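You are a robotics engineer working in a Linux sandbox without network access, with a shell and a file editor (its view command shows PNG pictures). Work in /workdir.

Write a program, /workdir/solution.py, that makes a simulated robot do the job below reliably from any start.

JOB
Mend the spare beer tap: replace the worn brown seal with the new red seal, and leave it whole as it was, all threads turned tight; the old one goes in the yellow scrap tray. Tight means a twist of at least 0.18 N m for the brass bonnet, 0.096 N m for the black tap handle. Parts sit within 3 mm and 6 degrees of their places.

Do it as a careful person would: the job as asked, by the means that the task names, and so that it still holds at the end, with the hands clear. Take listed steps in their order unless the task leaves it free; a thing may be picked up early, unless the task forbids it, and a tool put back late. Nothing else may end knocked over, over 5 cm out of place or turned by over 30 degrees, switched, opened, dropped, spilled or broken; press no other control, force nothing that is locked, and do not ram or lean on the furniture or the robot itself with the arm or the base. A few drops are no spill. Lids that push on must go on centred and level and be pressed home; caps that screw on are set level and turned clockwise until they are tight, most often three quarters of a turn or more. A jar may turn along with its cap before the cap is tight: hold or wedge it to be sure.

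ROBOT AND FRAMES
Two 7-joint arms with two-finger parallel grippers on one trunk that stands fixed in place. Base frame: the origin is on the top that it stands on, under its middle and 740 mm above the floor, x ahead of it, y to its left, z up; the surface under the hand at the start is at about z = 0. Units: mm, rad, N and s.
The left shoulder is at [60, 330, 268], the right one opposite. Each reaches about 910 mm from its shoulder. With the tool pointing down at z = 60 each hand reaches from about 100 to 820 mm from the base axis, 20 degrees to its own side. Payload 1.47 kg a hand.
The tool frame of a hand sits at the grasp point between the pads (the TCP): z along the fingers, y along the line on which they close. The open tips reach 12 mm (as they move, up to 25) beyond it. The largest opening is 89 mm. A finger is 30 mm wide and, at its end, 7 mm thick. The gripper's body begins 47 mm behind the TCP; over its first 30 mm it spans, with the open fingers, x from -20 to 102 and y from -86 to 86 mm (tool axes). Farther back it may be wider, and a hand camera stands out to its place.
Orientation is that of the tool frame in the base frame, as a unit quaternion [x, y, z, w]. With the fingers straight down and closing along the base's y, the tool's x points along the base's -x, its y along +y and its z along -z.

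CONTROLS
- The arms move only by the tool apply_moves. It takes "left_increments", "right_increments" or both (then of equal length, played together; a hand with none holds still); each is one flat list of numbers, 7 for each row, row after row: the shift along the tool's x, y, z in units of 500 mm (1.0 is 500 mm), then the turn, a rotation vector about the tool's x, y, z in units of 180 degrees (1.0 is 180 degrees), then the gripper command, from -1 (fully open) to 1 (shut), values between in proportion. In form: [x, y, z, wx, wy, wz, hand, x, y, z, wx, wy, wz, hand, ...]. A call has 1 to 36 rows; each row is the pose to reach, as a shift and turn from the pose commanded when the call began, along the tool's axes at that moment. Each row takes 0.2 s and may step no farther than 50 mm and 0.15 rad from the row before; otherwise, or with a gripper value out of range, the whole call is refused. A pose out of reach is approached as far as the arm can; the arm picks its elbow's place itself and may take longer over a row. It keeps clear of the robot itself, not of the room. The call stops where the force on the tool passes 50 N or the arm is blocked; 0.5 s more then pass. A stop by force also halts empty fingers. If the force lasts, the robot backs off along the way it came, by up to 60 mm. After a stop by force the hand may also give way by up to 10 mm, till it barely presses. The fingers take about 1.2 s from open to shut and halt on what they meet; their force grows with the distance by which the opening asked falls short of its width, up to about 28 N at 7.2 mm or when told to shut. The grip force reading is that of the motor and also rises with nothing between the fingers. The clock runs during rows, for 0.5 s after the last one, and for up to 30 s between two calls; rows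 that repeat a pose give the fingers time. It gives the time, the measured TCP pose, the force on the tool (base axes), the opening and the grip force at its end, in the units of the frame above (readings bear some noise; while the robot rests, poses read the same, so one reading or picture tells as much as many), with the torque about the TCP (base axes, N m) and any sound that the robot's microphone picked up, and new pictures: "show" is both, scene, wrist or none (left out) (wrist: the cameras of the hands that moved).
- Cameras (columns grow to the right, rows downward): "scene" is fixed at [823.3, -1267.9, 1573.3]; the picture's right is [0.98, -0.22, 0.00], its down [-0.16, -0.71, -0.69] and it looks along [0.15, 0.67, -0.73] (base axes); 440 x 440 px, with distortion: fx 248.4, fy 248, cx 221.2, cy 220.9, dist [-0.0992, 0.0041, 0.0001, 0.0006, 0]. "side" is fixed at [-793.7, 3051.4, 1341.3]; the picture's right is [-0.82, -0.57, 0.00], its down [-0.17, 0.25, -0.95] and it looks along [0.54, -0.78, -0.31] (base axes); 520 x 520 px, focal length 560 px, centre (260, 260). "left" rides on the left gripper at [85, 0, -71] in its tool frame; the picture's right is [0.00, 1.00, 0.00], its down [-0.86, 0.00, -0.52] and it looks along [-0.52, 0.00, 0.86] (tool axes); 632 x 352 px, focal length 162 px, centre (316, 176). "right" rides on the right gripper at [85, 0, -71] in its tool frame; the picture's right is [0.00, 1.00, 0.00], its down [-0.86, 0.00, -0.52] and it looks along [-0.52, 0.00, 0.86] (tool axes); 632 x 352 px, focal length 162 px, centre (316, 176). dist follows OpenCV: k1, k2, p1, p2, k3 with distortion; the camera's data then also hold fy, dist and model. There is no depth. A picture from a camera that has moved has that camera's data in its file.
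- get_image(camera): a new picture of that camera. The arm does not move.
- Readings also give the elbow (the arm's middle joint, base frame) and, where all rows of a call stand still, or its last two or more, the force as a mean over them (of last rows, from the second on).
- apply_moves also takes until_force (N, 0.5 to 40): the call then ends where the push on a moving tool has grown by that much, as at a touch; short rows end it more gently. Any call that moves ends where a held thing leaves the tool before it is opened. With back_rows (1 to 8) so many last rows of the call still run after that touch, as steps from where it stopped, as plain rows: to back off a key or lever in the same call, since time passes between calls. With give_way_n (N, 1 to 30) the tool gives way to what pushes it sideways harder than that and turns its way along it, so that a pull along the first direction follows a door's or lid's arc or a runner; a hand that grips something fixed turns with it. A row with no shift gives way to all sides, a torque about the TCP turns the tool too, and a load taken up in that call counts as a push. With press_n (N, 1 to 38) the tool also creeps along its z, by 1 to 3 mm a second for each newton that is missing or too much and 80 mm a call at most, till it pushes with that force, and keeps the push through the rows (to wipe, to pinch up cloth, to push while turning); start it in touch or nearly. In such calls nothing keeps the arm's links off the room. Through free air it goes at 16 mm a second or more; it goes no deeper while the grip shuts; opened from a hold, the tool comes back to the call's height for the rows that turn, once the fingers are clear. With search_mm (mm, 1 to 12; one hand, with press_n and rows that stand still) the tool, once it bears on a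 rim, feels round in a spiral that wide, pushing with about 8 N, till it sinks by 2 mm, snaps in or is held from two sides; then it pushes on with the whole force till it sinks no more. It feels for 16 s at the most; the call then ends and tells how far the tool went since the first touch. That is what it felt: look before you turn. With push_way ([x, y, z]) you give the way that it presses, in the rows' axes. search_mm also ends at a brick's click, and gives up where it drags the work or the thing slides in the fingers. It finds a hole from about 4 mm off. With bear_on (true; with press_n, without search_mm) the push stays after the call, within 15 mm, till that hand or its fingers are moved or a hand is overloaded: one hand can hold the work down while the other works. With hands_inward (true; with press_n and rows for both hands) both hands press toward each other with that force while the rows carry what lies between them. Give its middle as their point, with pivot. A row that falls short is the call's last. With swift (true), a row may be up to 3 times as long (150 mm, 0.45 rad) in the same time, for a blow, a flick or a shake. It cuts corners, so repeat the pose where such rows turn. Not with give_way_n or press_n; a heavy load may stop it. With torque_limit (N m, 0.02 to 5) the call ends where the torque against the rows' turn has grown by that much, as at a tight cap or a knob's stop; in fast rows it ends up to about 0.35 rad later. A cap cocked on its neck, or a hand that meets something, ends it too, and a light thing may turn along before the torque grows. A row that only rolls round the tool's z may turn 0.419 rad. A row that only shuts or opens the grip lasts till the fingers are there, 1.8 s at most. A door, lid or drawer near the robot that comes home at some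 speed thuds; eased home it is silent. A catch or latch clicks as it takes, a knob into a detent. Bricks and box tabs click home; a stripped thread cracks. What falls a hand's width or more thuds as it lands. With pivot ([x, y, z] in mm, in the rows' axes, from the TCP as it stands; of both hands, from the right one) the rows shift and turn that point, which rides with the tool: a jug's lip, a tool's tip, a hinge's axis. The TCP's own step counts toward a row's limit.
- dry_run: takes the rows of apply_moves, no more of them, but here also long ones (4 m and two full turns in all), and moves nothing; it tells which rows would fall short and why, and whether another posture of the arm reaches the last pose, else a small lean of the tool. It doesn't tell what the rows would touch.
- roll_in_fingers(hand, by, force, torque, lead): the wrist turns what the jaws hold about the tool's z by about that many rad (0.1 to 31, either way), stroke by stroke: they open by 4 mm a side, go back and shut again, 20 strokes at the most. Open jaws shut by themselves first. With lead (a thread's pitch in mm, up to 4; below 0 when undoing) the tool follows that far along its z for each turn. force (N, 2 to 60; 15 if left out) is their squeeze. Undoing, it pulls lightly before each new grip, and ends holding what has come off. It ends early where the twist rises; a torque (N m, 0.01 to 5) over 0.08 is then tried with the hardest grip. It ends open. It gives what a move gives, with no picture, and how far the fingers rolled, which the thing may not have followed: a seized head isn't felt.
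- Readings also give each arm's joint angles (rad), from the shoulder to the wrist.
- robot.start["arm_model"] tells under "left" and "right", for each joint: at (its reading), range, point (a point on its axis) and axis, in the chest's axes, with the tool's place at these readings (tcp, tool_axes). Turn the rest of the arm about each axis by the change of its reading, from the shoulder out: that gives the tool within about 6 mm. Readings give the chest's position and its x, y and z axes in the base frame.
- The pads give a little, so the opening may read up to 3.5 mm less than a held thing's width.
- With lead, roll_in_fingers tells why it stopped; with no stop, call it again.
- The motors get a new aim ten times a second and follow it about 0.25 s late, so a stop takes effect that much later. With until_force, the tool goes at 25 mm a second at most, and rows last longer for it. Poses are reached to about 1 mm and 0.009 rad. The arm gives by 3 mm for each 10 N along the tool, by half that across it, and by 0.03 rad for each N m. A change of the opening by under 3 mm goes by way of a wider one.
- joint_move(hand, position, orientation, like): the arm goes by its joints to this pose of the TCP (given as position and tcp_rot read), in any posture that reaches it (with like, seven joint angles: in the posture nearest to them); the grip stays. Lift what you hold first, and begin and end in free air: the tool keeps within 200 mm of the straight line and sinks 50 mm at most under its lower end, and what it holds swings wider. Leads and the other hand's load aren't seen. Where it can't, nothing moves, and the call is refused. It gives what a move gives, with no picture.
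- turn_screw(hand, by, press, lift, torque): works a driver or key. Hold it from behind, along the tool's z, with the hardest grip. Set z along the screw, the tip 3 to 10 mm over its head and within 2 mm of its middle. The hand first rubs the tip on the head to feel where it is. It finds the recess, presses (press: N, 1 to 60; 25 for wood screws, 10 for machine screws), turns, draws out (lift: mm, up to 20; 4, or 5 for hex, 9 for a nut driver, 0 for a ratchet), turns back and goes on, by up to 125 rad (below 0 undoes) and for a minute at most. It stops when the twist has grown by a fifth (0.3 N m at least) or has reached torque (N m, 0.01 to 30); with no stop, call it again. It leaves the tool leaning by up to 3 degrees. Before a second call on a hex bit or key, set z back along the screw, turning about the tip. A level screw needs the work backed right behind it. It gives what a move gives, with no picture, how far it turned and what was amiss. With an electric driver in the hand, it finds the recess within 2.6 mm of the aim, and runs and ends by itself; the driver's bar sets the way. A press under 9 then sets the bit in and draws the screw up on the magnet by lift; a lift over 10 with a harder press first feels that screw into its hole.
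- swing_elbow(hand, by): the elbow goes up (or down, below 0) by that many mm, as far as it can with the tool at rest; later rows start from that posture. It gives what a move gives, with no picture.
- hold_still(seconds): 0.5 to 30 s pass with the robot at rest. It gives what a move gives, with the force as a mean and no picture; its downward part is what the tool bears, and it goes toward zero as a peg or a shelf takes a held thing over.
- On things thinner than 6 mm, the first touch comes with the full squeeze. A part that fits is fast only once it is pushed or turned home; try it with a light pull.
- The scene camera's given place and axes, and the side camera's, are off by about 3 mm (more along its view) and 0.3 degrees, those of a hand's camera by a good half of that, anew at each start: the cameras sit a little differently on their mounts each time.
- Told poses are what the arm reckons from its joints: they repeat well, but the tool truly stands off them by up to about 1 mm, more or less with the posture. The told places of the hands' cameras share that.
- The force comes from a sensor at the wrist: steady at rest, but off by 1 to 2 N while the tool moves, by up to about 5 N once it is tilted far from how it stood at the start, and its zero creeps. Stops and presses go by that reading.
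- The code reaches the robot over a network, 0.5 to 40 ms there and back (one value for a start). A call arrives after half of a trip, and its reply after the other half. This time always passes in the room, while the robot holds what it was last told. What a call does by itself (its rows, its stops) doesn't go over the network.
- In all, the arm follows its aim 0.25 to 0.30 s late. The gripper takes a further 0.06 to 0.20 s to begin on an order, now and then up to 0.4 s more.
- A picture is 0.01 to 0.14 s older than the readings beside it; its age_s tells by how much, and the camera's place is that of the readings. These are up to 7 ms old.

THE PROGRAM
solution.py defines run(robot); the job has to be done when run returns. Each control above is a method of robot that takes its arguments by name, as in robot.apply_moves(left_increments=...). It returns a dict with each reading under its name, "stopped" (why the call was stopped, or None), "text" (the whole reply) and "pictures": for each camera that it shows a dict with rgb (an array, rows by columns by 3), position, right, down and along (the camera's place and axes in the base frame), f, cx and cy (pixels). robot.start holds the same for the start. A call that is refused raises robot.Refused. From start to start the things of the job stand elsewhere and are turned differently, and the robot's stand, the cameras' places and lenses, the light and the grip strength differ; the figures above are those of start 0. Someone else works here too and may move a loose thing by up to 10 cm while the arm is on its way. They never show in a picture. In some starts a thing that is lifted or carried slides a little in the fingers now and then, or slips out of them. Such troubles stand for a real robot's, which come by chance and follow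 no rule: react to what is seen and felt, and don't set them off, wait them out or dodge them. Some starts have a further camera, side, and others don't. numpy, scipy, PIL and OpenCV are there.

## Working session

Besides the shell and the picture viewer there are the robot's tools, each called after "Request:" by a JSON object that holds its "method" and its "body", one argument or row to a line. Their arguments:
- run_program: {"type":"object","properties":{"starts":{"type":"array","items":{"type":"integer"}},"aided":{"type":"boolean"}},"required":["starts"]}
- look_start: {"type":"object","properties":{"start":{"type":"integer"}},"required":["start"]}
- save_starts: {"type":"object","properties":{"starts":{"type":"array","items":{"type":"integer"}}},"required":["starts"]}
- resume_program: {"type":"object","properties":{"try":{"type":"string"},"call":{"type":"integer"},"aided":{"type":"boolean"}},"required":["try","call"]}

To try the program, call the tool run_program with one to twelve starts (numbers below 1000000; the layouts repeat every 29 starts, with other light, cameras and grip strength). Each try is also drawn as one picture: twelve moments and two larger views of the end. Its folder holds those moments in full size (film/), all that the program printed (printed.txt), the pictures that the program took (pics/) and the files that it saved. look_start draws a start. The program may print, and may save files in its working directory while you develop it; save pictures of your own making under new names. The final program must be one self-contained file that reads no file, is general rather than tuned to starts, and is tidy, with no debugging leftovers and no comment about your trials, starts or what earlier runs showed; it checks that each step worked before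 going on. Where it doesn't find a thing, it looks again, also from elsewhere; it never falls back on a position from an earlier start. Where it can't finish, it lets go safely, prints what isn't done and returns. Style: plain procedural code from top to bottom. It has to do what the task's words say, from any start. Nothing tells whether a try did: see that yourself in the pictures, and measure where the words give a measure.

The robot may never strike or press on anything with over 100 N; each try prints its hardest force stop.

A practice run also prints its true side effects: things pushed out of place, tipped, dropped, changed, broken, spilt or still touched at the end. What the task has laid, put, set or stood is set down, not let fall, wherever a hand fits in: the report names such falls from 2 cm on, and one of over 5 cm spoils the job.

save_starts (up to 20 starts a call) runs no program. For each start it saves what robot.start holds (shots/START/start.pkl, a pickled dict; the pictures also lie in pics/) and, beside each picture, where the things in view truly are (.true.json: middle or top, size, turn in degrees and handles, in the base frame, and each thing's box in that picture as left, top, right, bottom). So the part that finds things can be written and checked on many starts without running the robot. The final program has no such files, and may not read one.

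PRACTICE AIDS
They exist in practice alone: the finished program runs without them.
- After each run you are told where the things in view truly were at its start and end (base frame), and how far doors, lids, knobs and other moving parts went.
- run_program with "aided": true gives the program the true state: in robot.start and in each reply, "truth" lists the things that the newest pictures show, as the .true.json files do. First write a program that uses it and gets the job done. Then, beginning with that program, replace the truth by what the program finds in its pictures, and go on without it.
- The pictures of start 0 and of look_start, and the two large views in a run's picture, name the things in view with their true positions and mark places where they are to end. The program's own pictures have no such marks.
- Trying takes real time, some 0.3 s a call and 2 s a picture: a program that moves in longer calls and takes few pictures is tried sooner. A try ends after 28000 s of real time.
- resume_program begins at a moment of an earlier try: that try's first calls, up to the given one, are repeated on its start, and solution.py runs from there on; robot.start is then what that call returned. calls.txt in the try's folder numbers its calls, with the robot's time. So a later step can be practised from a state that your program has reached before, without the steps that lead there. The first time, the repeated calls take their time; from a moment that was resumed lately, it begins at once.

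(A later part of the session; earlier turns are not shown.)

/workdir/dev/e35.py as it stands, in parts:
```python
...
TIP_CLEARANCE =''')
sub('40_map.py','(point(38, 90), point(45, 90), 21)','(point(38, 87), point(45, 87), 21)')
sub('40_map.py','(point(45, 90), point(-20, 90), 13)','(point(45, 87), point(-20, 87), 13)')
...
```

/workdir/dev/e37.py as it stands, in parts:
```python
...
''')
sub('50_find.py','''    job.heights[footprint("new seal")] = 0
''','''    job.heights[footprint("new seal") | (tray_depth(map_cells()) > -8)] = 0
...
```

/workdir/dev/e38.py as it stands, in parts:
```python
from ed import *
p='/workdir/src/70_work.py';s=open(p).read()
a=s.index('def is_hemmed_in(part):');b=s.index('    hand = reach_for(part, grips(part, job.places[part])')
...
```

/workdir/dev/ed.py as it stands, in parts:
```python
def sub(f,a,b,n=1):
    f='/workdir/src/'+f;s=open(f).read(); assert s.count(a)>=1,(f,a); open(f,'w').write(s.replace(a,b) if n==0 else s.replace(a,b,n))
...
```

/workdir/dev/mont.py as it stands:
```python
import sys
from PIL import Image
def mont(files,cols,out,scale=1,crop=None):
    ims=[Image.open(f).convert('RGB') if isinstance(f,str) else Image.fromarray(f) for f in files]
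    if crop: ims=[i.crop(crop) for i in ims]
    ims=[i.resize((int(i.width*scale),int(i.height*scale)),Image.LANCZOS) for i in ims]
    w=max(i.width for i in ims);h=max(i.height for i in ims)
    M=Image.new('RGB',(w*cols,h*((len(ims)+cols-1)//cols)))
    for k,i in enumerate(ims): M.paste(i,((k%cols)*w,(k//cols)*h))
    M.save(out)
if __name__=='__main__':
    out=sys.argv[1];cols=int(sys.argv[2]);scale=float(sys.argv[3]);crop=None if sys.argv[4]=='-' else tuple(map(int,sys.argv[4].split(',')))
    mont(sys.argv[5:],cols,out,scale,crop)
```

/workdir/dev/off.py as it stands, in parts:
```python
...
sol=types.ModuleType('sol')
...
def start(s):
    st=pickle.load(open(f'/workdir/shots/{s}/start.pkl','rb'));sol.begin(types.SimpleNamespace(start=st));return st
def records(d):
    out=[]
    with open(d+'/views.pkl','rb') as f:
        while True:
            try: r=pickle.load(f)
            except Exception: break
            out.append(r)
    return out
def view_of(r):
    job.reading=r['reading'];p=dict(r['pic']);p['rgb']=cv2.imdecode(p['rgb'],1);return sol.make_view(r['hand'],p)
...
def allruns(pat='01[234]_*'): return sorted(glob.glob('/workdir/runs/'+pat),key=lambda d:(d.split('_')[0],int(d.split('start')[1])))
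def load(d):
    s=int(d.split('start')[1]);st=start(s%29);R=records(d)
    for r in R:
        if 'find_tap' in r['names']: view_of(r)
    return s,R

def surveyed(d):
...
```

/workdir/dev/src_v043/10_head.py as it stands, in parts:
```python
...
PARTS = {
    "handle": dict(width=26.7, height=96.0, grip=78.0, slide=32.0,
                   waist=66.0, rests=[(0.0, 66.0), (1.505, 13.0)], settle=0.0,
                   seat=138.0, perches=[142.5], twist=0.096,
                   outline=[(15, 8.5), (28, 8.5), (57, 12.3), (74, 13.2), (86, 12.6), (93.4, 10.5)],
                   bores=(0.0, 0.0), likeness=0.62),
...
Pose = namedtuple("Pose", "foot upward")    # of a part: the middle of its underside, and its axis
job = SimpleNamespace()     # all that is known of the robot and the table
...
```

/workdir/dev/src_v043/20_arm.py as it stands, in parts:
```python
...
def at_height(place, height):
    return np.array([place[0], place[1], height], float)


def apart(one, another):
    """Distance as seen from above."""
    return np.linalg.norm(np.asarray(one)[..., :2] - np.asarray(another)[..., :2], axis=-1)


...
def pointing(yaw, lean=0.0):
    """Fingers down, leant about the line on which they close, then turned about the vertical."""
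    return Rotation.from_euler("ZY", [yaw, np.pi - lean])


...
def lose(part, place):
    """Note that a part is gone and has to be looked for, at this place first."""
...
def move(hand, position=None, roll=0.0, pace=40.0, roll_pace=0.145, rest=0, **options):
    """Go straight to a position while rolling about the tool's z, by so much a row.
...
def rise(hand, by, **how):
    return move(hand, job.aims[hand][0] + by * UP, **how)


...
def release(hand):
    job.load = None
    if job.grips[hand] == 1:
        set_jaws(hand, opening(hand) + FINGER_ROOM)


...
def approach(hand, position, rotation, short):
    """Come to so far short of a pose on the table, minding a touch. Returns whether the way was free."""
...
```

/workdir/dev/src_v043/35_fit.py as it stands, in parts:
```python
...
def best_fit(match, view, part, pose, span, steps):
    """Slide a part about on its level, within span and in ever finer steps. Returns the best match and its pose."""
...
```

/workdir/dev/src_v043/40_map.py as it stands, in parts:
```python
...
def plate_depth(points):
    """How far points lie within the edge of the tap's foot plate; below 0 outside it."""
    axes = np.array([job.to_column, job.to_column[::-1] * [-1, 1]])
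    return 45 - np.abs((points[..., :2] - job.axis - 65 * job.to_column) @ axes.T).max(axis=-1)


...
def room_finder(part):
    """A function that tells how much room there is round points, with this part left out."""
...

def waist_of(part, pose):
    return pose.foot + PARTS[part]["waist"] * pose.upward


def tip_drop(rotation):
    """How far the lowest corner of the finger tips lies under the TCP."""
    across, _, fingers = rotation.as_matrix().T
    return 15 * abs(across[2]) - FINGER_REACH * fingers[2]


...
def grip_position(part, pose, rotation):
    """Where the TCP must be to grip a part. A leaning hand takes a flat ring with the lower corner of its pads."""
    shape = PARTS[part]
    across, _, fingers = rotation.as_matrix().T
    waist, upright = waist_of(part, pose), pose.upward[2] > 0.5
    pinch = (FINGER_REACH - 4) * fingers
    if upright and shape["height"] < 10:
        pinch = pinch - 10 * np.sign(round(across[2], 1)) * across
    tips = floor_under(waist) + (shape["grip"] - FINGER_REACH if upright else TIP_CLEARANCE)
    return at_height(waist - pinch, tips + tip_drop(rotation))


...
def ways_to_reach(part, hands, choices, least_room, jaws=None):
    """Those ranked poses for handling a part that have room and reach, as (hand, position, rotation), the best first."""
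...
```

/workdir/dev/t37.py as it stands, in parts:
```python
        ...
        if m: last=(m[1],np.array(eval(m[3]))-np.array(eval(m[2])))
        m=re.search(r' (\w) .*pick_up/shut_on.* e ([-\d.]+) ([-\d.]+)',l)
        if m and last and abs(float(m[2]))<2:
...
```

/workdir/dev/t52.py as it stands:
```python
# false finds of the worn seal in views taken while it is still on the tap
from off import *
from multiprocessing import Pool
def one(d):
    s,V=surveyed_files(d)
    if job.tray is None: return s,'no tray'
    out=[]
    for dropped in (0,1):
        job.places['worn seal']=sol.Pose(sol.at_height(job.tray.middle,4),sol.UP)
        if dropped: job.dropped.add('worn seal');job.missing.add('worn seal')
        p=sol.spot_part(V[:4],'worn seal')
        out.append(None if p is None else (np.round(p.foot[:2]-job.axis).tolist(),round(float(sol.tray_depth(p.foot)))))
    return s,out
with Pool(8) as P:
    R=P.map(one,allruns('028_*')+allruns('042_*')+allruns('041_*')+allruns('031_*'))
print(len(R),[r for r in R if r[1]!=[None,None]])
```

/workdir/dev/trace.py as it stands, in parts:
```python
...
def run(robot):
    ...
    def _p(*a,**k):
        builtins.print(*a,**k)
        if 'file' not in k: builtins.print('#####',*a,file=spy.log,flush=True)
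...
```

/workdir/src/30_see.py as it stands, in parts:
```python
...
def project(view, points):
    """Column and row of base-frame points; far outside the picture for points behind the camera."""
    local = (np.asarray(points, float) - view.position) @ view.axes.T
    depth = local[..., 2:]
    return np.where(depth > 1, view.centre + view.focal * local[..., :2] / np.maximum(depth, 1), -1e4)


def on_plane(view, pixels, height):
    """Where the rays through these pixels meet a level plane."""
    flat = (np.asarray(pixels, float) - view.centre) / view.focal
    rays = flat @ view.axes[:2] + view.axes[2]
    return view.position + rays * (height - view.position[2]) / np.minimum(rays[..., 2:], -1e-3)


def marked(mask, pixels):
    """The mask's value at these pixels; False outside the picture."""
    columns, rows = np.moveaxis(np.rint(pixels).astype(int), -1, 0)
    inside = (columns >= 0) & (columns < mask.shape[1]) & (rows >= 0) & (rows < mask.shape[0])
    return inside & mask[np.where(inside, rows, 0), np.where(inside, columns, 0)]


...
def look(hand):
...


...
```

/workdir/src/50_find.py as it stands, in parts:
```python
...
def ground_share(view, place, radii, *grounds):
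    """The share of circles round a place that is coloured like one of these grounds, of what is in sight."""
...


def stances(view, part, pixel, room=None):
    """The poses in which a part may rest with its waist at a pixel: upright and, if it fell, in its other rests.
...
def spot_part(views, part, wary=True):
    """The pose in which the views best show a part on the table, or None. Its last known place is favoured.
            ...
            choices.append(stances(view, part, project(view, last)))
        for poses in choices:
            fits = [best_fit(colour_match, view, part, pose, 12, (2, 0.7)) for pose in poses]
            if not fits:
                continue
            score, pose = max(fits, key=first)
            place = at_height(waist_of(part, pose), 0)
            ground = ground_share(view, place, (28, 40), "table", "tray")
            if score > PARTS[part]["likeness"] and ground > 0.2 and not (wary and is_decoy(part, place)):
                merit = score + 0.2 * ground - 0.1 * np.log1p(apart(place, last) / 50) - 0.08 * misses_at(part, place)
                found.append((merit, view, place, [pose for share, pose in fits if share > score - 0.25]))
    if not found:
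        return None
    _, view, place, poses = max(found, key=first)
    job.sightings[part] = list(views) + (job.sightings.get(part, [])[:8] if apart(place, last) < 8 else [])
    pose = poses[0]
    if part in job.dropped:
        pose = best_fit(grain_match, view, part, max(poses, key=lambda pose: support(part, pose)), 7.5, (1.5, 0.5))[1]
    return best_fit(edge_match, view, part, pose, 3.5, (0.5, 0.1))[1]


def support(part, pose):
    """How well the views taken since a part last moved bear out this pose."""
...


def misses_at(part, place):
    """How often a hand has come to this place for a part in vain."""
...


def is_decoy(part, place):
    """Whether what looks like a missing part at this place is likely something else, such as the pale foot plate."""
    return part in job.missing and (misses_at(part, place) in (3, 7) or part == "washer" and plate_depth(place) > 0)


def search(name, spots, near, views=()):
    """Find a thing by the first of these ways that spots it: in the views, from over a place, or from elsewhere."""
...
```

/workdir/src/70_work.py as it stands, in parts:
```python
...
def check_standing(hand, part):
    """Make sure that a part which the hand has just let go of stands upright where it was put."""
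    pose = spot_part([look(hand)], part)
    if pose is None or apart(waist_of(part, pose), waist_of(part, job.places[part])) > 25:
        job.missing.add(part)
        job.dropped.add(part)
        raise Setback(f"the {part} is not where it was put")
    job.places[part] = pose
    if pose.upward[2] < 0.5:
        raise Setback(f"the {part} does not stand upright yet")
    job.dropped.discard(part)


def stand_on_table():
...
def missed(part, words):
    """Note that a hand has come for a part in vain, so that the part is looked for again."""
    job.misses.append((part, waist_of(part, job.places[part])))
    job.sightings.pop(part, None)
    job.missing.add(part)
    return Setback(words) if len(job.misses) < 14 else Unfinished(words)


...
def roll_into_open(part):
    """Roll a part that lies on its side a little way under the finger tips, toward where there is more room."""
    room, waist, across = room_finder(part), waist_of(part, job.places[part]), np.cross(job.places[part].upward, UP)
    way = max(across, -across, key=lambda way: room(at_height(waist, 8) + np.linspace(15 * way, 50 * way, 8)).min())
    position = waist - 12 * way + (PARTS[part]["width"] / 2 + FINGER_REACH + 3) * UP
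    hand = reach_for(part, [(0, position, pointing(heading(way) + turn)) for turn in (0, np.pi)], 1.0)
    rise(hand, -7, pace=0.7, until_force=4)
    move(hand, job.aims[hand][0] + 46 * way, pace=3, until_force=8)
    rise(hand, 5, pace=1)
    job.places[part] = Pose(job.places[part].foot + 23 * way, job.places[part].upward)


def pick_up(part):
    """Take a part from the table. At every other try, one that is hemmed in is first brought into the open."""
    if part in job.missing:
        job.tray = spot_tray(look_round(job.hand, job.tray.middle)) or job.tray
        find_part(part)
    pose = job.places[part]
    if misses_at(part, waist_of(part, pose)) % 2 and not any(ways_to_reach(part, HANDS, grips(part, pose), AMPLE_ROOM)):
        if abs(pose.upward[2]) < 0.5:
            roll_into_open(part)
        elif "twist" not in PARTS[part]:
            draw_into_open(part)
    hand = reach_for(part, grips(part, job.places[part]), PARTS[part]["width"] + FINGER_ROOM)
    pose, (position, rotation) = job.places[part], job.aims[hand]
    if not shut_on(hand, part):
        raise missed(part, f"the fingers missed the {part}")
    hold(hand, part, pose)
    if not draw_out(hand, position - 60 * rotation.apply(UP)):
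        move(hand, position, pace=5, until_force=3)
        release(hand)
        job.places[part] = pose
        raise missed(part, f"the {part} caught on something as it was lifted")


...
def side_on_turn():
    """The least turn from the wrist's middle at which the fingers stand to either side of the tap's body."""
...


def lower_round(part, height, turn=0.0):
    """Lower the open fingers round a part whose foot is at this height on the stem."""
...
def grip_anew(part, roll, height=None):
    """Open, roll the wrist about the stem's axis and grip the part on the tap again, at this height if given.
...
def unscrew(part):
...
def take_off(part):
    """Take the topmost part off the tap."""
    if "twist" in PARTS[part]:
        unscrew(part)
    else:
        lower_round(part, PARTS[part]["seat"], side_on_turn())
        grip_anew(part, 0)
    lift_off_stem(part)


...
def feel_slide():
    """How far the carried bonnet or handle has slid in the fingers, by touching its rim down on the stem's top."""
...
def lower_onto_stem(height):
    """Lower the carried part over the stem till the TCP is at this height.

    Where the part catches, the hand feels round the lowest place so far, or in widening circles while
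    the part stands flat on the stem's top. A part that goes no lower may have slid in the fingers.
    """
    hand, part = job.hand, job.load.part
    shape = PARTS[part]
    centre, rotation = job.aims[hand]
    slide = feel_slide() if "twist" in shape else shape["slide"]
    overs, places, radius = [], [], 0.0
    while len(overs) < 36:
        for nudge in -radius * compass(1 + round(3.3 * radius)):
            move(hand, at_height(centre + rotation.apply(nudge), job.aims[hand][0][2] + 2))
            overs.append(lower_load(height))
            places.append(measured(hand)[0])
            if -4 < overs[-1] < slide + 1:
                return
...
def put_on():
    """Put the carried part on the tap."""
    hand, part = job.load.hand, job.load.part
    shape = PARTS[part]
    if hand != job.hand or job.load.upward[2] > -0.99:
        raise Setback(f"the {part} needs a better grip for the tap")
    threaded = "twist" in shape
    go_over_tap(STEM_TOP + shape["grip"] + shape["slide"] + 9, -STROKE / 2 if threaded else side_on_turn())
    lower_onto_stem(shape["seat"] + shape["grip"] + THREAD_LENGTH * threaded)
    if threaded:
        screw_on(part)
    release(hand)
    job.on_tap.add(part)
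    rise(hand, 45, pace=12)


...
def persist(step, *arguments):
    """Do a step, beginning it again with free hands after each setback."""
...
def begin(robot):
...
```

```bash
cd /workdir; grep -E "SPOT|#####|TOUCH|roll_into_open |shut_on" runs/047_start201/trace.txt | sed 's/bonnet://; s/pick_up\///g; s/array//g; s/  */ /g' | cut -c1-150 | head -50
```

```text
 SPOT bonnet None true ([189.0, 107.0, 21.0], 90)
 SPOT bonnet (([188.35, 107.87, 20.5 ]), ([-0.5 , -0.87, 0. ])) true ([189.0, 107.0, 21.0], 90)
 SPOT bonnet (([190.06, 107.78, 20.5 ]), ([-0.5 , -0.87, 0. ])) true ([189.0, 107.0, 21.0], 90)
 SPOT bonnet (([189.87, 107.63, 20.5 ]), ([-0.5 , -0.87, 0. ])) true ([189.0, 107.0, 21.0], 90)
38 334.3 l reach_for [183.3, 96.1, 49.5] e 20.1 -119.8 F [0.4, 0.6, 0.7] Mz 0.02 op 45.9 0.0 TOUCH 
##### Trying again: the fingers met something beside the bonnet.
 SPOT bonnet None true ([189.0, 107.0, 21.0], 90)
 SPOT bonnet (([189.86, 108.27, 20.5 ]), ([-0.5 , -0.87, 0. ])) true ([189.0, 107.0, 21.0], 90)
 SPOT bonnet (([189.07, 107.96, 20.5 ]), ([-0.5 , -0.87, 0. ])) true ([189.0, 107.0, 21.0], 90)
69 388.4 r roll_into_open [179.0, 113.6, 61.9] e -0.1 -29.9 F [0.2, -0.3, 0.6] Mz 0.0 op 0.0 22.2 TOUCH 
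70 392.1 r roll_into_open [219.0, 90.7, 61.9] e -0.1 -29.9 F [0.1, -0.2, 0.2] Mz 0.01 op 0.0 22.5 
71 393.8 r roll_into_open [219.0, 90.6, 66.4] e -0.1 -29.9 F [0.2, -0.5, 0.1] Mz 0.0 op 0.0 22.4 
 SPOT bonnet (([194.79, 105.83, 20.5 ]), ([-0.5 , -0.87, 0. ])) true ([195.0, 105.0, 20.0], 90)
##### Trying again: the bonnet does not lie as it was last seen.
 SPOT bonnet (([194.91, 105.24, 20.5 ]), ([-0.5 , -0.87, 0. ])) true ([195.0, 105.0, 20.0], 90)
100 444.8 r roll_into_open [184.4, 111.4, 61.0] e -0.1 -29.9 F [0.4, -0.5, 0.7] Mz 0.01 op 0.0 22.4 TOUCH 
101 448.5 r roll_into_open [224.9, 87.5, 62.1] e -0.1 -29.9 F [-0.4, -1.2, 3.2] Mz 0.02 op 0.0 22.2 
102 450.0 r roll_into_open [224.4, 87.6, 66.0] e -0.1 -29.9 F [0.3, -0.3, 0.0] Mz 0.0 op 0.0 22.4 
 SPOT bonnet (([204.26, 101.2 , 20.5 ]), ([-0.5 , -0.87, 0. ])) true ([203.0, 100.0, 21.0], 90)
##### Trying again: the bonnet does not lie as it was last seen.
 SPOT bonnet (([207.39, 98.2 , 20.5 ]), ([-0.5 , -0.87, 0. ])) true ([203.0, 100.0, 21.0], 90)
131 501.3 r roll_into_open [196.9, 104.1, 60.8] e -0.1 -30.3 F [0.5, -0.2, 0.4] Mz 0.0 op 0.0 22.7 TOUCH 
132 505.0 r roll_into_open [237.0, 81.2, 61.6] e 0.0 -29.9 F [0.0, -0.8, 2.5] Mz 0.01 op 0.0 21.7 
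133 506.5 r roll_into_open [236.5, 80.9, 65.8] e 0.0 -29.8 F [0.4, 0.0, 0.0] Mz 0.0 op 0.0 23.0 
 SPOT bonnet (([226.95, 86.78, 20.5 ]), ([-0.61, -0.79, 0. ])) true ([228.0, 87.0, 21.0], 90)
 SPOT bonnet (([227.5 , 86.71, 20.5 ]), ([-0.5 , -0.87, 0. ])) true ([228.0, 87.0, 21.0], 90)
147 530.1 r shut_on/set_jaws [227.5, 86.2, 30.5] e 0.1 -120.1 F [0.1, -0.2, 0.1] Mz 0.0 op 32.7 27.8 
158 550.6 r stand_on_table/set_down/lower_load [390.2, 150.4, 26.4] e 0.1 -134.8 F [0.2, -0.2, 0.2] Mz 0.01 op 32.7 27.8 TOUCH 
 SPOT bonnet (([389.78, 151.5 , 16.5 ]), ([-0.71, -0.71, 0. ])) true ([390.0, 152.0, 17.0], 90)
##### Trying again: the bonnet does not stand upright yet.
 SPOT bonnet (([391.54, 151.59, 16.5 ]), ([-0.71, -0.71, 0. ])) true ([390.0, 152.0, 17.0], 90)
 SPOT bonnet (([391.13, 151.87, 16.5 ]), ([-0.71, -0.71, 0. ])) true ([390.0, 152.0, 17.0], 90)
178 584.4 l shut_on/set_jaws [383.0, 143.5, 31.3] e 34.2 -134.7 F [0.6, 0.5, -0.3] Mz 0.03 op 32.4 28.0 
189 605.7 l stand_on_table/set_down/lower_load [399.4, 147.7, 37.1] e -35.6 165.0 F [0.6, 0.5, 0.5] Mz 0.06 op 32.4 28.3 TOUCH 
191 607.6 l stand_on_table/set_down/lower_load [399.3, 147.6, 37.3] e -35.6 165.0 F [0.3, 0.3, 0.4] Mz 0.03 op 32.4 28.1 TOUCH 
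 SPOT bonnet (([398.89, 148.5 , 13.5 ]), ([0., 0., 1.])) true ([396.0, 148.0, 14.0], 0)
```

```bash
cd /workdir/dev; python3 - <<'E'
from ed import *
sub('70_work.py','''    rise(hand, -7, pace=0.7, until_force=4)
    move(hand, job.aims[hand][0] + 46 * way''','''    rise(hand, -7, pace=0.7, until_force=2)
    rise(hand, -1.3)
    move(hand, job.aims[hand][0] + 46 * way''')
E
cat > dump.py <<'E'

# practice only: leave parts by the tray's walls, then recover them
def _dump():
    rng=_dump.rng;hand,part=job.load.hand,job.load.part
    for _ in range(200):
        r=PARTS[part]['width']/2+4
        off=np.array([60-r,45-r])*rng.choice([-1,1],2)
        if part=='bonnet': off=off*rng.uniform(0.2,0.9,2)
        elif rng.random()<.4: off[rng.integers(2)]*=rng.random()
        spot=at_height(job.tray.middle[:2]+off@job.tray.axes,0)
        rot=pointing(rng.uniform(0,6.28),-0.95 if part=='bonnet' else 0)
        pos=spot-rot.apply(waist_of(part,job.load));pos[2]=(44 if part=='bonnet' else 29)+tip_drop(rot)
        if any(ways_to_reach(part,[hand],[(0,pos,rot)],1)) and approach(hand,pos,rot,0): break
    else: return stand_on_table()
    release(hand);lose(part,spot);print('DUMP',part,np.round(off))
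def run(robot):
    begin(robot)
    _dump.rng=np.random.default_rng(int(robot.start['pictures']['left']['rgb'].sum())%100003)
    try:
        persist(survey);persist(feel_axis);persist(carry,'handle',stand_on_table);persist(align_cameras)
        for part in ('bonnet','washer'):
            persist(carry,part,_dump);persist(carry,part,stand_on_table);print('RECOVERED',part)
    except Unfinished as e: print('FAILED',e)
    persist(clear_hands)
E
sed -i "s/        builtins.print(\*a,\*\*k)/        if 'file' in k or not globals().get('_QUIET') or not str(a[0]).startswith('Trying'): builtins.print(*a,**k)/" trace.py; echo "_QUIET=True" >> dump.py; ./mk.sh dev dev/dump.py
```

```text
1656 solution.py
```

Request:
{"method": "run_program", "body": {
  "starts": [0,2,3,4,6,8,10,12,15,19],
  "aided": true
}}

```text
start 0: the program ran to its end; ended at 650 s after 356 calls; force stops 0; side effects: none; picture: runs/048_start0/film.png
truly, at the start (base frame, mm): new red seal middle [410.0, 71.0, 4.0], turned 17.0 degrees; brass bonnet middle [330.0, -110.0, 114.0], turned -90.0 degrees; black tap handle middle [330.0, -110.0, 186.0], turned -90.0 degrees; scrap tray top [186.0, -85.0, 4.0], turned -86.0 degrees; brass salt holder middle [230.0, 195.0, 18.0], turned -90.0 degrees; yellow scrap tray middle [186.0, -85.0, 13.0], turned -86.0 degrees; long black stem middle [230.0, 270.0, 23.0], turned -90.0 degrees
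truly, at the end (base frame, mm): new red seal middle [410.0, 71.0, 4.0], turned 17.0 degrees; white lever washer middle [490.0, 9.0, 4.0], turned -7.0 degrees; brass bonnet middle [335.0, 9.0, 14.0], turned -70.0 degrees; black tap handle middle [230.0, 90.0, 48.0], turned -174.0 degrees; scrap tray top [194.0, -96.0, 4.0], turned -87.0 degrees; clear globe middle [230.0, -710.0, 46.0], turned -90.0 degrees; blue salt shaker middle [230.0, 605.0, 32.0], turned -90.0 degrees; silver top ring middle [40.0, -710.0, 6.0], turned -90.0 degrees; red vendor lid middle [230.0, -885.0, 16.0], turned -90.0 degrees; pulp egg flat middle [320.0, 730.0, 9.0], turned -90.0 degrees; boiled egg middle [388.0, 696.0, 35.0], turned -90.0 degrees; peanut vendor leaflet middle [459.0, -800.0, 133.0], turned -90.0 degrees; black gasket middle [40.0, -885.0, 4.0], turned -90.0 degrees
DUMP bonnet [26. 16.]
RECOVERED bonnet
DUMP washer [-45.  20.]
RECOVERED washer

start 2: the program ran to its end; ended at 1214 s after 696 calls; force stops 0; side effects: none; picture: runs/048_start2/film.png
truly, at the start (base frame, mm): new red seal middle [394.0, 39.0, 4.0], turned 112.0 degrees; brass bonnet middle [280.0, -60.0, 114.0], turned -90.0 degrees; black tap handle middle [280.0, -60.0, 186.0], turned -90.0 degrees; scrap tray top [223.0, 78.0, 4.0], turned -56.0 degrees; beer tap leaflet middle [530.0, -272.0, 133.0], turned -90.0 degrees
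truly, at the end (base frame, mm): new red seal middle [394.0, 39.0, 4.0], turned 112.0 degrees; white lever washer middle [283.0, 67.0, 14.0], turned 47.0 degrees; brass bonnet middle [378.0, 163.0, 14.0], turned 165.0 degrees; black tap handle middle [320.0, -200.0, 48.0], turned -172.0 degrees; worn brown seal middle [280.0, -60.0, 112.0], turned -90.0 degrees; scrap tray top [234.0, 87.0, 4.0], turned -57.0 degrees; clear globe middle [180.0, -660.0, 46.0], turned -90.0 degrees; red vendor lid middle [180.0, -835.0, 16.0], turned -90.0 degrees; peanut vendor leaflet middle [409.0, -750.0, 133.0], turned -90.0 degrees; pulp egg flat middle [270.0, 780.0, 9.0], turned -90.0 degrees; silver top ring middle [-10.0, -660.0, 6.0], turned -90.0 degrees; black gasket middle [-10.0, -835.0, 4.0], turned -90.0 degrees
DUMP bonnet [-11.  15.]
RECOVERED bonnet
DUMP washer [-45. -24.]
FAILED the washer is not to be seen where it was

start 3: the program ran to its end; ended at 716 s after 394 calls; force stops 0; side effects: none; picture: runs/048_start3/film.png
truly, at the start (base frame, mm): new red seal middle [247.0, 132.0, 4.0], turned 33.0 degrees; brass bonnet middle [330.0, 40.0, 114.0], turned -90.0 degrees; black tap handle middle [330.0, 40.0, 186.0], turned -90.0 degrees; scrap tray top [396.0, 200.0, 4.0], turned 104.0 degrees; beer tap leaflet middle [594.0, -175.0, 133.0], turned -86.0 degrees; yellow scrap tray middle [396.0, 200.0, 13.0], turned 104.0 degrees
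truly, at the end (base frame, mm): new red seal middle [247.0, 132.0, 4.0], turned 33.0 degrees; white lever washer middle [170.0, -20.0, 4.0], turned -103.0 degrees; brass bonnet middle [568.0, 164.0, 14.0], turned -15.0 degrees; black tap handle middle [350.0, -100.0, 48.0], turned 179.0 degrees; worn brown seal middle [330.0, 40.0, 112.0], turned -90.0 degrees; scrap tray top [401.0, 211.0, 4.0], turned 105.0 degrees; blue salt shaker middle [230.0, 755.0, 32.0], turned -90.0 degrees; red vendor lid middle [230.0, -735.0, 16.0], turned -90.0 degrees; clear globe middle [230.0, -560.0, 46.0], turned -90.0 degrees; black gasket middle [40.0, -735.0, 4.0], turned -90.0 degrees; boiled egg middle [388.0, 846.0, 35.0], turned -90.0 degrees; peanut vendor leaflet middle [459.0, -650.0, 133.0], turned -90.0 degrees; pulp egg flat middle [320.0, 880.0, 9.0], turned -90.0 degrees
DUMP bonnet [25. 16.]
RECOVERED bonnet
DUMP washer [ 45. -20.]
RECOVERED washer

start 4: the program ran to its end; ended at 1588 s after 913 calls; force stops 0; side effects: egg ring was pushed out of place; picture: runs/048_start4/film.png
truly, at the start (base frame, mm): new red seal middle [278.0, 55.0, 4.0], turned -3.0 degrees; brass bonnet middle [280.0, -10.0, 114.0], turned -90.0 degrees; black tap handle middle [280.0, -10.0, 186.0], turned -90.0 degrees; scrap tray top [166.0, 11.0, 4.0], turned -169.0 degrees; beer tap leaflet middle [507.0, -175.0, 133.0], turned -84.0 degrees
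truly, at the end (base frame, mm): brass bonnet middle [339.0, 156.0, 14.0], turned 90.0 degrees; black tap handle middle [300.0, -149.0, 48.0], turned -137.0 degrees; scrap tray top [165.0, 13.0, 4.0], turned -167.0 degrees; blue salt shaker middle [180.0, 705.0, 32.0], turned -90.0 degrees; clear globe middle [180.0, -610.0, 46.0], turned -90.0 degrees; red vendor lid middle [180.0, -785.0, 16.0], turned -90.0 degrees; peanut vendor leaflet middle [409.0, -700.0, 133.0], turned -90.0 degrees; boiled egg middle [338.0, 796.0, 35.0], turned -90.0 degrees; pulp egg flat middle [270.0, 830.0, 9.0], turned -90.0 degrees; black gasket middle [-10.0, -785.0, 4.0], turned -90.0 degrees; silver top ring middle [-10.0, -610.0, 6.0], turned -90.0 degrees
DUMP bonnet [33. -9.]
RECOVERED bonnet
DUMP washer [-45. -16.]
FAILED the washer is not to be seen where it was

start 6: the program ran to its end; ended at 1741 s after 1014 calls; force stops 0; side effects: none; picture: runs/048_start6/film.png
truly, at the start (base frame, mm): new red seal middle [358.0, 237.0, 4.0], turned -6.0 degrees; brass bonnet middle [330.0, 90.0, 114.0], turned -90.0 degrees; black tap handle middle [330.0, 90.0, 186.0], turned -90.0 degrees; scrap tray top [207.0, 93.0, 4.0], turned -92.0 degrees
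truly, at the end (base frame, mm): new red seal middle [358.0, 237.0, 4.0], turned -6.0 degrees; white lever washer middle [230.0, 74.0, 8.0], turned -155.0 degrees; brass bonnet middle [406.0, 334.0, 14.0], turned 120.0 degrees; black tap handle middle [531.0, 250.0, 48.0], turned -146.0 degrees; worn brown seal middle [330.0, 90.0, 112.0], turned -90.0 degrees; scrap tray top [207.0, 95.0, 4.0], turned -92.0 degrees; blue salt shaker middle [230.0, 805.0, 32.0], turned -90.0 degrees; red vendor lid middle [230.0, -685.0, 16.0], turned -90.0 degrees; black gasket middle [40.0, -685.0, 4.0], turned -90.0 degrees; clear globe middle [230.0, -510.0, 46.0], turned -90.0 degrees; egg stand foot middle [350.0, 670.0, 65.0], turned -90.0 degrees; short brass stem middle [230.0, 535.0, 17.0], turned -90.0 degrees
DUMP bonnet [ -9. -22.]
RECOVERED bonnet
DUMP washer [-45.  30.]
FAILED the fingers met something beside the washer

start 8: the program ran to its end; ended at 1570 s after 890 calls; force stops 0; side effects: none; picture: runs/048_start8/film.png
truly, at the start (base frame, mm): new red seal middle [180.0, 133.0, 4.0], turned -93.0 degrees; brass bonnet middle [280.0, 90.0, 114.0], turned -90.0 degrees; black tap handle middle [280.0, 90.0, 186.0], turned -90.0 degrees; scrap tray top [376.0, 277.0, 4.0], turned 138.0 degrees; beer tap leaflet middle [546.0, -81.0, 133.0], turned -89.0 degrees; peg board middle [210.0, -85.0, 10.0], turned -90.0 degrees; egg carrier middle [330.0, 460.0, 9.0], turned -90.0 degrees; egg stand leaflet middle [569.0, 670.0, 133.0], turned -90.0 degrees; long black stem middle [180.0, 470.0, 23.0], turned -90.0 degrees
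truly, at the end (base frame, mm): new red seal middle [180.0, 133.0, 4.0], turned -93.0 degrees; brass bonnet middle [315.0, -189.0, 14.0], turned -150.0 degrees; black tap handle middle [301.0, -51.0, 48.0], turned 176.0 degrees; scrap tray top [401.0, 185.0, 4.0], turned 139.0 degrees; red vendor lid middle [180.0, -685.0, 16.0], turned -90.0 degrees; egg stand foot middle [300.0, 670.0, 65.0], turned -90.0 degrees; peanut vendor leaflet middle [409.0, -600.0, 133.0], turned -90.0 degrees; clear globe middle [180.0, -510.0, 46.0], turned -90.0 degrees; black gasket middle [-10.0, -685.0, 4.0], turned -90.0 degrees; pulp egg flat middle [270.0, 930.0, 9.0], turned -90.0 degrees
DUMP bonnet [-24.   5.]
RECOVERED bonnet
DUMP washer [ 45. -30.]
FAILED the washer is not to be seen where it was

start 10: the program ran to its end; ended at 1972 s after 1127 calls; force stops 0; side effects: none; picture: runs/048_start10/film.png
truly, at the start (base frame, mm): new red seal middle [320.0, -10.0, 4.0], turned 10.0 degrees; brass bonnet middle [330.0, 40.0, 114.0], turned -90.0 degrees; black tap handle middle [330.0, 40.0, 186.0], turned -90.0 degrees; scrap tray top [307.0, 124.0, 4.0], turned -141.0 degrees; beer tap leaflet middle [543.0, -197.0, 133.0], turned -101.0 degrees; peg board middle [260.0, -135.0, 10.0], turned -90.0 degrees
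truly, at the end (base frame, mm): new red seal middle [320.0, -10.0, 4.0], turned 10.0 degrees; white lever washer middle [259.0, 123.0, 8.0], turned 78.0 degrees; brass bonnet middle [344.0, -98.0, 14.0], turned -89.0 degrees; black tap handle middle [490.0, 120.0, 48.0], turned 179.0 degrees; scrap tray top [305.0, 125.0, 4.0], turned -140.0 degrees; blue salt shaker middle [230.0, 755.0, 32.0], turned -90.0 degrees; red vendor lid middle [230.0, -735.0, 16.0], turned -90.0 degrees; clear globe middle [230.0, -560.0, 46.0], turned -90.0 degrees; black gasket middle [40.0, -735.0, 4.0], turned -90.0 degrees; peanut vendor leaflet middle [459.0, -650.0, 133.0], turned -90.0 degrees; pulp egg flat middle [320.0, 880.0, 9.0], turned -90.0 degrees
DUMP bonnet [-11.  -6.]
RECOVERED bonnet
DUMP washer [-38.  30.]
FAILED the washer is not to be seen where it was

start 12: the program ran to its end; ended at 1222 s after 696 calls; force stops 0; side effects: none; picture: runs/048_start12/film.png
truly, at the start (base frame, mm): new red seal middle [214.0, -336.0, 4.0], turned -26.0 degrees; brass bonnet middle [330.0, -410.0, 114.0], turned -90.0 degrees; black tap handle middle [330.0, -410.0, 186.0], turned -90.0 degrees; scrap tray top [408.0, -230.0, 4.0], turned -175.0 degrees; beer tap leaflet middle [569.0, -650.0, 133.0], turned -96.0 degrees; peg board middle [260.0, -585.0, 10.0], turned -90.0 degrees; long black stem middle [230.0, -30.0, 23.0], turned -90.0 degrees
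truly, at the end (base frame, mm): white lever washer middle [448.0, -196.0, 14.0], turned -142.0 degrees; brass bonnet middle [566.0, -307.0, 14.0], turned 165.0 degrees; black tap handle middle [350.0, -551.0, 48.0], turned 159.0 degrees; worn brown seal middle [330.0, -410.0, 112.0], turned -89.0 degrees; scrap tray top [413.0, -210.0, 4.0], turned -164.0 degrees; peg board middle [260.0, -585.0, 10.0], turned -90.0 degrees; clear globe middle [230.0, -1010.0, 46.0], turned -90.0 degrees
DUMP bonnet [35. -8.]
RECOVERED bonnet
DUMP washer [ 45. -30.]
FAILED the washer is not to be seen where it was

start 15: the program ran to its end; ended at 1265 s after 720 calls; force stops 0; side effects: none; picture: runs/048_start15/film.png
truly, at the start (base frame, mm): new red seal middle [132.0, 33.0, 4.0], turned 143.0 degrees; brass bonnet middle [280.0, -110.0, 114.0], turned -90.0 degrees; black tap handle middle [280.0, -110.0, 186.0], turned -90.0 degrees; scrap tray top [255.0, -48.0, 4.0], turned -110.0 degrees; beer tap leaflet middle [534.0, -354.0, 133.0], turned -84.0 degrees
truly, at the end (base frame, mm): new red seal middle [132.0, 33.0, 4.0], turned 143.0 degrees; brass bonnet middle [314.0, 110.0, 14.0], turned 165.0 degrees; black tap handle middle [440.0, 10.0, 48.0], turned -153.0 degrees; worn brown seal middle [280.0, -110.0, 112.0], turned -89.0 degrees; scrap tray top [255.0, -49.0, 4.0], turned -109.0 degrees; clear globe middle [180.0, -710.0, 46.0], turned -90.0 degrees; peanut vendor leaflet middle [409.0, -800.0, 133.0], turned -90.0 degrees; pulp egg flat middle [270.0, 730.0, 9.0], turned -90.0 degrees; red vendor lid middle [180.0, -885.0, 16.0], turned -90.0 degrees; silver top ring middle [-10.0, -710.0, 6.0], turned -90.0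 degrees
DUMP bonnet [ 9. 15.]
RECOVERED bonnet
DUMP washer [45. 30.]
FAILED the washer is not to be seen where it was

start 19: the program ran to its end; ended at 754 s after 404 calls; force stops 0; side effects: none; picture: runs/048_start19/film.png
truly, at the start (base frame, mm): new red seal middle [343.0, 162.0, 4.0], turned -13.0 degrees; brass bonnet middle [280.0, -10.0, 114.0], turned -90.0 degrees; black tap handle middle [280.0, -10.0, 186.0], turned -90.0 degrees; scrap tray top [159.0, 86.0, 4.0], turned -43.0 degrees; beer tap leaflet middle [535.0, -191.0, 133.0], turned -98.0 degrees; brass salt holder middle [180.0, 295.0, 18.0], turned -90.0 degrees; egg carrier middle [330.0, 360.0, 9.0], turned -90.0 degrees
truly, at the end (base frame, mm): new red seal middle [343.0, 162.0, 4.0], turned -13.0 degrees; white lever washer middle [300.0, 90.0, 4.0], turned 153.0 degrees; brass bonnet middle [435.0, 130.0, 14.0], turned -135.0 degrees; black tap handle middle [301.0, -149.0, 48.0], turned 162.0 degrees; worn brown seal middle [280.0, -10.0, 112.0], turned -90.0 degrees; scrap tray top [158.0, 87.0, 4.0], turned -42.0 degrees; clear globe middle [180.0, -610.0, 46.0], turned -90.0 degrees; red vendor lid middle [180.0, -785.0, 16.0], turned -90.0 degrees; peanut vendor leaflet middle [409.0, -700.0, 133.0], turned -90.0 degrees; pulp egg flat middle [270.0, 830.0, 9.0], turned -90.0 degrees; black gasket middle [-10.0, -785.0, 4.0], turned -90.0 degrees; silver top ring middle [-10.0, -610.0, 6.0], turned -90.0 degrees
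DUMP bonnet [-15.  21.]
RECOVERED bonnet
DUMP washer [ 1. 30.]
RECOVERED washer
```

```bash
cd /workdir/dev; cat > t59.py <<'E'
import sys,re,glob
for d in sorted(glob.glob('/workdir/runs/'+sys.argv[1])):
    T=open(d+'/trace.txt').read().split('DUMP washer')[1].split('\n');out=[];lean='';kind='';last=''
    for l in T:
        m=re.search(r' ([lr]) washer:(\S+) \[.*?\] e (\S+)',l)
        if m and 'approach' in m[2]: lean=m[1]+str(round(float(m[3])))
        if m and 'draw_into' in m[2] or 'PIC' in l and 'draw_into' in l: kind='W'
        if m and 'roll_into' in m[2]: kind='R'
        m=re.search(r'SPOT washer \(array\(\[(.*?)\]\).*true \(\[(.*?)\], (\d+)',l)
        if m:
            a,b=[[float(x) for x in g.split(',')] for g in m.groups()[:2]];e=((a[0]-b[0])**2+(a[1]-b[1])**2)**.5
            last=f'e{e:.0f}'+(f't{m[3]}' if 5<int(m[3])<175 else '')+('E' if a[2]>11 else '')
        if '#####' in l:
            w=l.split('washer')
            k=[n for n,p in dict(unseen='not to be seen',met='met something beside',way='on its way',wall="'s wall",nohand='no hand',lie='does not lie',missed='missed the washer.',left='left the tool',slip='slipped',caught='caught',OK='RECOV').items() if p in l]
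            out.append(f"{kind}{lean}:{last}:{k[0] if k else l[20:50]}");kind=lean=''
    print(d.split('_')[-1],' '.join(out[:8]))
E
python3 t59.py '048_*'
```

```text
start0 l20:e1:met Wl0:e1:OK
start10 r-34:e0:unseen Wl-43:e0:unseen l0:e1:way l0:e276:unseen
start12 r47:e0t90E:met l0:e2t90E:lie r0:e2t90E:unseen r-34:e2t90E:lie r20:e2t90E:unseen r0:e100t90:unseen l-20:e167t90:lie r47:e167t90:unseen
start15 l47:e2:met :e2:nohand l20:e1:met l0:e607:unseen :e748:nohand l0:e389:unseen l0:e348:unseen l20:e310:lie
start19 l20:e1:met Wl-43:e1:unseen Wr0:e1:OK
start2 r-20:e1t90E:lie l0:e1t90E:unseen l0:e1t90E:lie l0:e1t90E:unseen r0:e1t90E:met r0:e199t90:unseen l0:e578t90:unseen :e739t90:nohand
start3 r47:e1:met Wl0:e0:OK
start4 r34:e1:met Wr-34:e2:unseen l-20:e1:unseen :e408:nohand l0:e498:unseen l-20:e462:unseen l0:e736:unseen Rl0:e491:lie
start6 l-20:e1:unseen Wl35:e1:wall r20:e2:met Wl20:e0:met
start8 r-20:e1t90E:lie l-20:e1t90E:unseen l0:e1t90E:lie Rl0:e0t90E:unseen Rr20:e1t90E:lie l0:e1t90E:met Rr-20:e2t90E:lie r-43:e3t90E:lie
```

```bash
cd /workdir/dev; cat > t60.py <<'E'
from off import *
import re
ims=[]
for d in allruns('048_*'):
    T=open(d+'/trace.txt').read().split('DUMP washer')[1].split('\n');R=None;n=0;cnt=0;none=0
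    for l in T:
        m=re.match(r'(\d+) PIC',l)
        if m: n=int(m[1])
        if 'SPOT washer None' in l: none+=1
        m=re.search(r'SPOT washer \(array\(\[(.*?)\]\).*true \(\[(.*?)\], (\d+)',l)
        if m:
            a,b=[np.array([float(x) for x in g.split(',')]) for g in m.groups()[:2]]
            if sol.apart(a,b)>60 and cnt<2:
                cnt+=1;s=int(d.split('start')[1]);start(s);R=R or records(d)
                W=[view_of(r) for r in R if n-12<r['n']<=n and 'look_round' in r['names']][-4:]
                if not W: continue
                job.dropped={'washer'};job.tray=types.SimpleNamespace(**R[-1]['tray']);job.axis=R[-1]['axis'];job.to_column=np.array([1.,0])
                sc=[max(sol.best_fit(sol.colour_match,v,'washer',p,8,(2,.7))[0] for p in sol.stances(v,'washer',sol.project(v,a))) if sol.marked(v.free,sol.project(v,a)) else -1 for v in W]
                print(s,'after',none,np.round(a).tolist(),np.round(sc,2))
                v=W[int(np.argmax(sc))];ims.append(cv2.resize(cv2.getRectSubPix(v.rgb[...,::-1].copy(),(70,70),tuple(map(float,sol.project(v,a)))),(120,120)))
            none=0
cv2.imwrite('/workdir/view/t60.png',np.hstack(ims))
E
python3 t60.py
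```

```text
2 after 4 [288.0, 266.0, 11.0] [0.28 0.77 0.  ]
2 after 2 [332.0, 643.0, 11.0] [ 0.99  0.   -1.   -1.  ]
4 after 6 [346.0, 329.0, 11.0] [-1.    0.68 -1.    0.57]
4 after 2 [346.0, 432.0, 11.0] [0.88 0.   0.47 0.84]
8 after 5 [391.0, 440.0, 11.0] [0.23 0.45 0.77 0.83]
8 after 2 [369.0, 415.0, 11.0] [0.8  0.84 0.38 0.85]
10 after 5 [377.0, 372.0, 11.0] [ 0.89  0.78 -1.    0.78]
12 after 3 [396.0, -110.0, 11.0] [0.   0.48 0.7  0.74]
12 after 2 [444.0, -66.0, 11.0] [0.   0.77 0.8  0.18]
15 after 4 [363.0, 596.0, 11.0] [ 0.   -1.    0.98]
15 after 4 [185.0, 747.0, 11.0] [0.78 0.64 0.61 0.51]
```

View /workdir/view/t60.png

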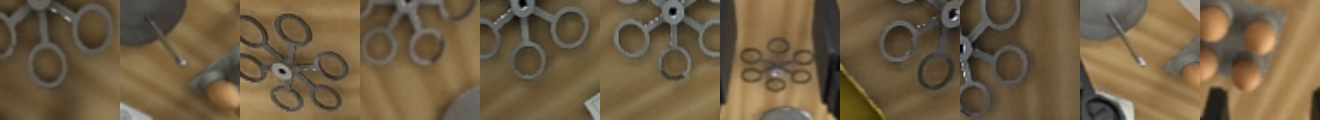

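```bash
cd /workdir/dev; cat > e39.py <<'E'
from ed import *
sub('50_find.py','not (wary and is_decoy(part, place))','not (wary and is_decoy(view, part, pose))')
sub('50_find.py','''def is_decoy(part, place):
    """Whether what looks like a missing part at this place is likely something else, such as the pale foot plate."""
    return part in job.missing and (misses_at(part, place) in (3, 7) or part == "washer" and plate_depth(place) > 0)
''','''def is_decoy(view, part, pose):
    """Whether what looks like a missing part is likely something else, such as a long strip or the pale foot plate."""
    place = waist_of(part, pose)
    strip = is_ring(part) and pose.upward[2] < 0.5 and ground_share(view, place, (23, 29), part) > 0.035
    plate = part == "washer" and plate_depth(place) > 0
    return part in job.missing and (strip or plate or misses_at(part, place) in (5, 9))


def is_hidden(view, part):
    """Whether something stands close by the line of sight to a part's last known place."""
    sight = np.linspace(on_plane(view, project(view, waist_of(part, job.places[part])), 25), view.position, 40)
    return room_finder(part)(sight).min() < 9
''')
sub('50_find.py','''        pose = best_fit(grain_match, view, part, max(poses, key=lambda pose: support(part, pose)), 7.5, (1.5, 0.5))[1]
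''','''        pose = max(poses, key=lambda pose: support(part, pose) + 0.1 * pose.upward @ job.places[part].upward)
        pose = best_fit(grain_match, view, part, pose, 7.5, (1.5, 0.5))[1]
''')
sub('70_work.py','''        pose = spot_part([look(hand)], part)
        if pose is None:
            raise missed(part, f"the {part} is not to be seen where it was")
        last, job.places[part] = job.places[part], pose
''','''        view, last = look(hand), job.places[part]
        pose = spot_part([view], part)
        if pose is None and not is_hidden(view, part):
            raise missed(part, f"the {part} is not to be seen where it was")
        pose = job.places[part] = pose or last
''')
sub('40_map.py','''def waist_of(part, pose):''','''def is_ring(part):
    return "twist" not in PARTS[part]


def waist_of(part, pose):''')
sub('70_work.py','elif "twist" not in PARTS[part]:','elif is_ring(part):')
sub('40_map.py','if upright and shape["height"] < 10:','if upright and is_ring(part):')
sub('70_work.py','''    if "twist" in PARTS[part]:
        unscrew(part)
    else:
        lower_round(part, PARTS[part]["seat"], side_on_turn())
        grip_anew(part, 0)
''','''    if is_ring(part):
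        lower_round(part, PARTS[part]["seat"], side_on_turn())
        grip_anew(part, 0)
    else:
        unscrew(part)
''')
sub('70_work.py','slide = feel_slide() if "twist" in shape else shape["slide"]','slide = shape["slide"] if is_ring(part) else feel_slide()')
sub('70_work.py','threaded = "twist" in shape','threaded = not is_ring(part)')
sub('70_work.py','len(job.misses) < 14','len(job.misses) < 18')
E
python3 e39.py; cat > t61.py <<'E'
# wary false finds of dropped rings, over the roaming views; and the true on-edge washers
from off import *
from multiprocessing import Pool
def one(d):
    s,R,V=surveyed(d);out=[]
    L=[r for r in R if 'look_round' in r['names'] and r['part']=='washer'];true=None;hit=n=0
    for i in range(0,min(len(L),100),4):
        for r in L[i:i+4]:
            job.camera_shifts[r['hand']]=r['shift']
            if 'washer' in r['truth']: true=np.array(r['truth']['washer']['centre'])
        if true is None: continue
        W=[view_of(r) for r in L[i:i+4]];job.tray=types.SimpleNamespace(**L[i]['tray']);job.on_tap=set()
        job.dropped={'washer'};job.missing={'washer'};job.sightings.clear();job.places={'washer':sol.Pose(true,sol.UP)}
        p=sol.spot_part(W,'washer');n+=1
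        if p is not None:
            e=sol.apart(sol.waist_of('washer',p),true)
            if e>30: out.append(round(e))
            else: hit+=1
    return s,n,hit,out
with Pool(2) as P: print(P.map(one,allruns('048_*'),1))
E
time python3 t61.py; python3 t52.py | cut -c1-700
```

```text
[(0, 4, 4, []), (2, 25, 22, [742, 738]), (3, 4, 4, []), (4, 25, 25, []), (6, 8, 8, []), (8, 25, 25, []), (10, 12, 12, []), (12, 25, 25, []), (15, 25, 22, [744]), (19, 6, 6, [])]
48 [(121, [([-31.0, -244.0], -335), None]), (174, [None, ([-101.0, 376.0], -291)]), (142, [None, ([-90.0, 380.0], -154)])]
real	2m17.810s
user	4m31.903s
sys	0m0.769s
```

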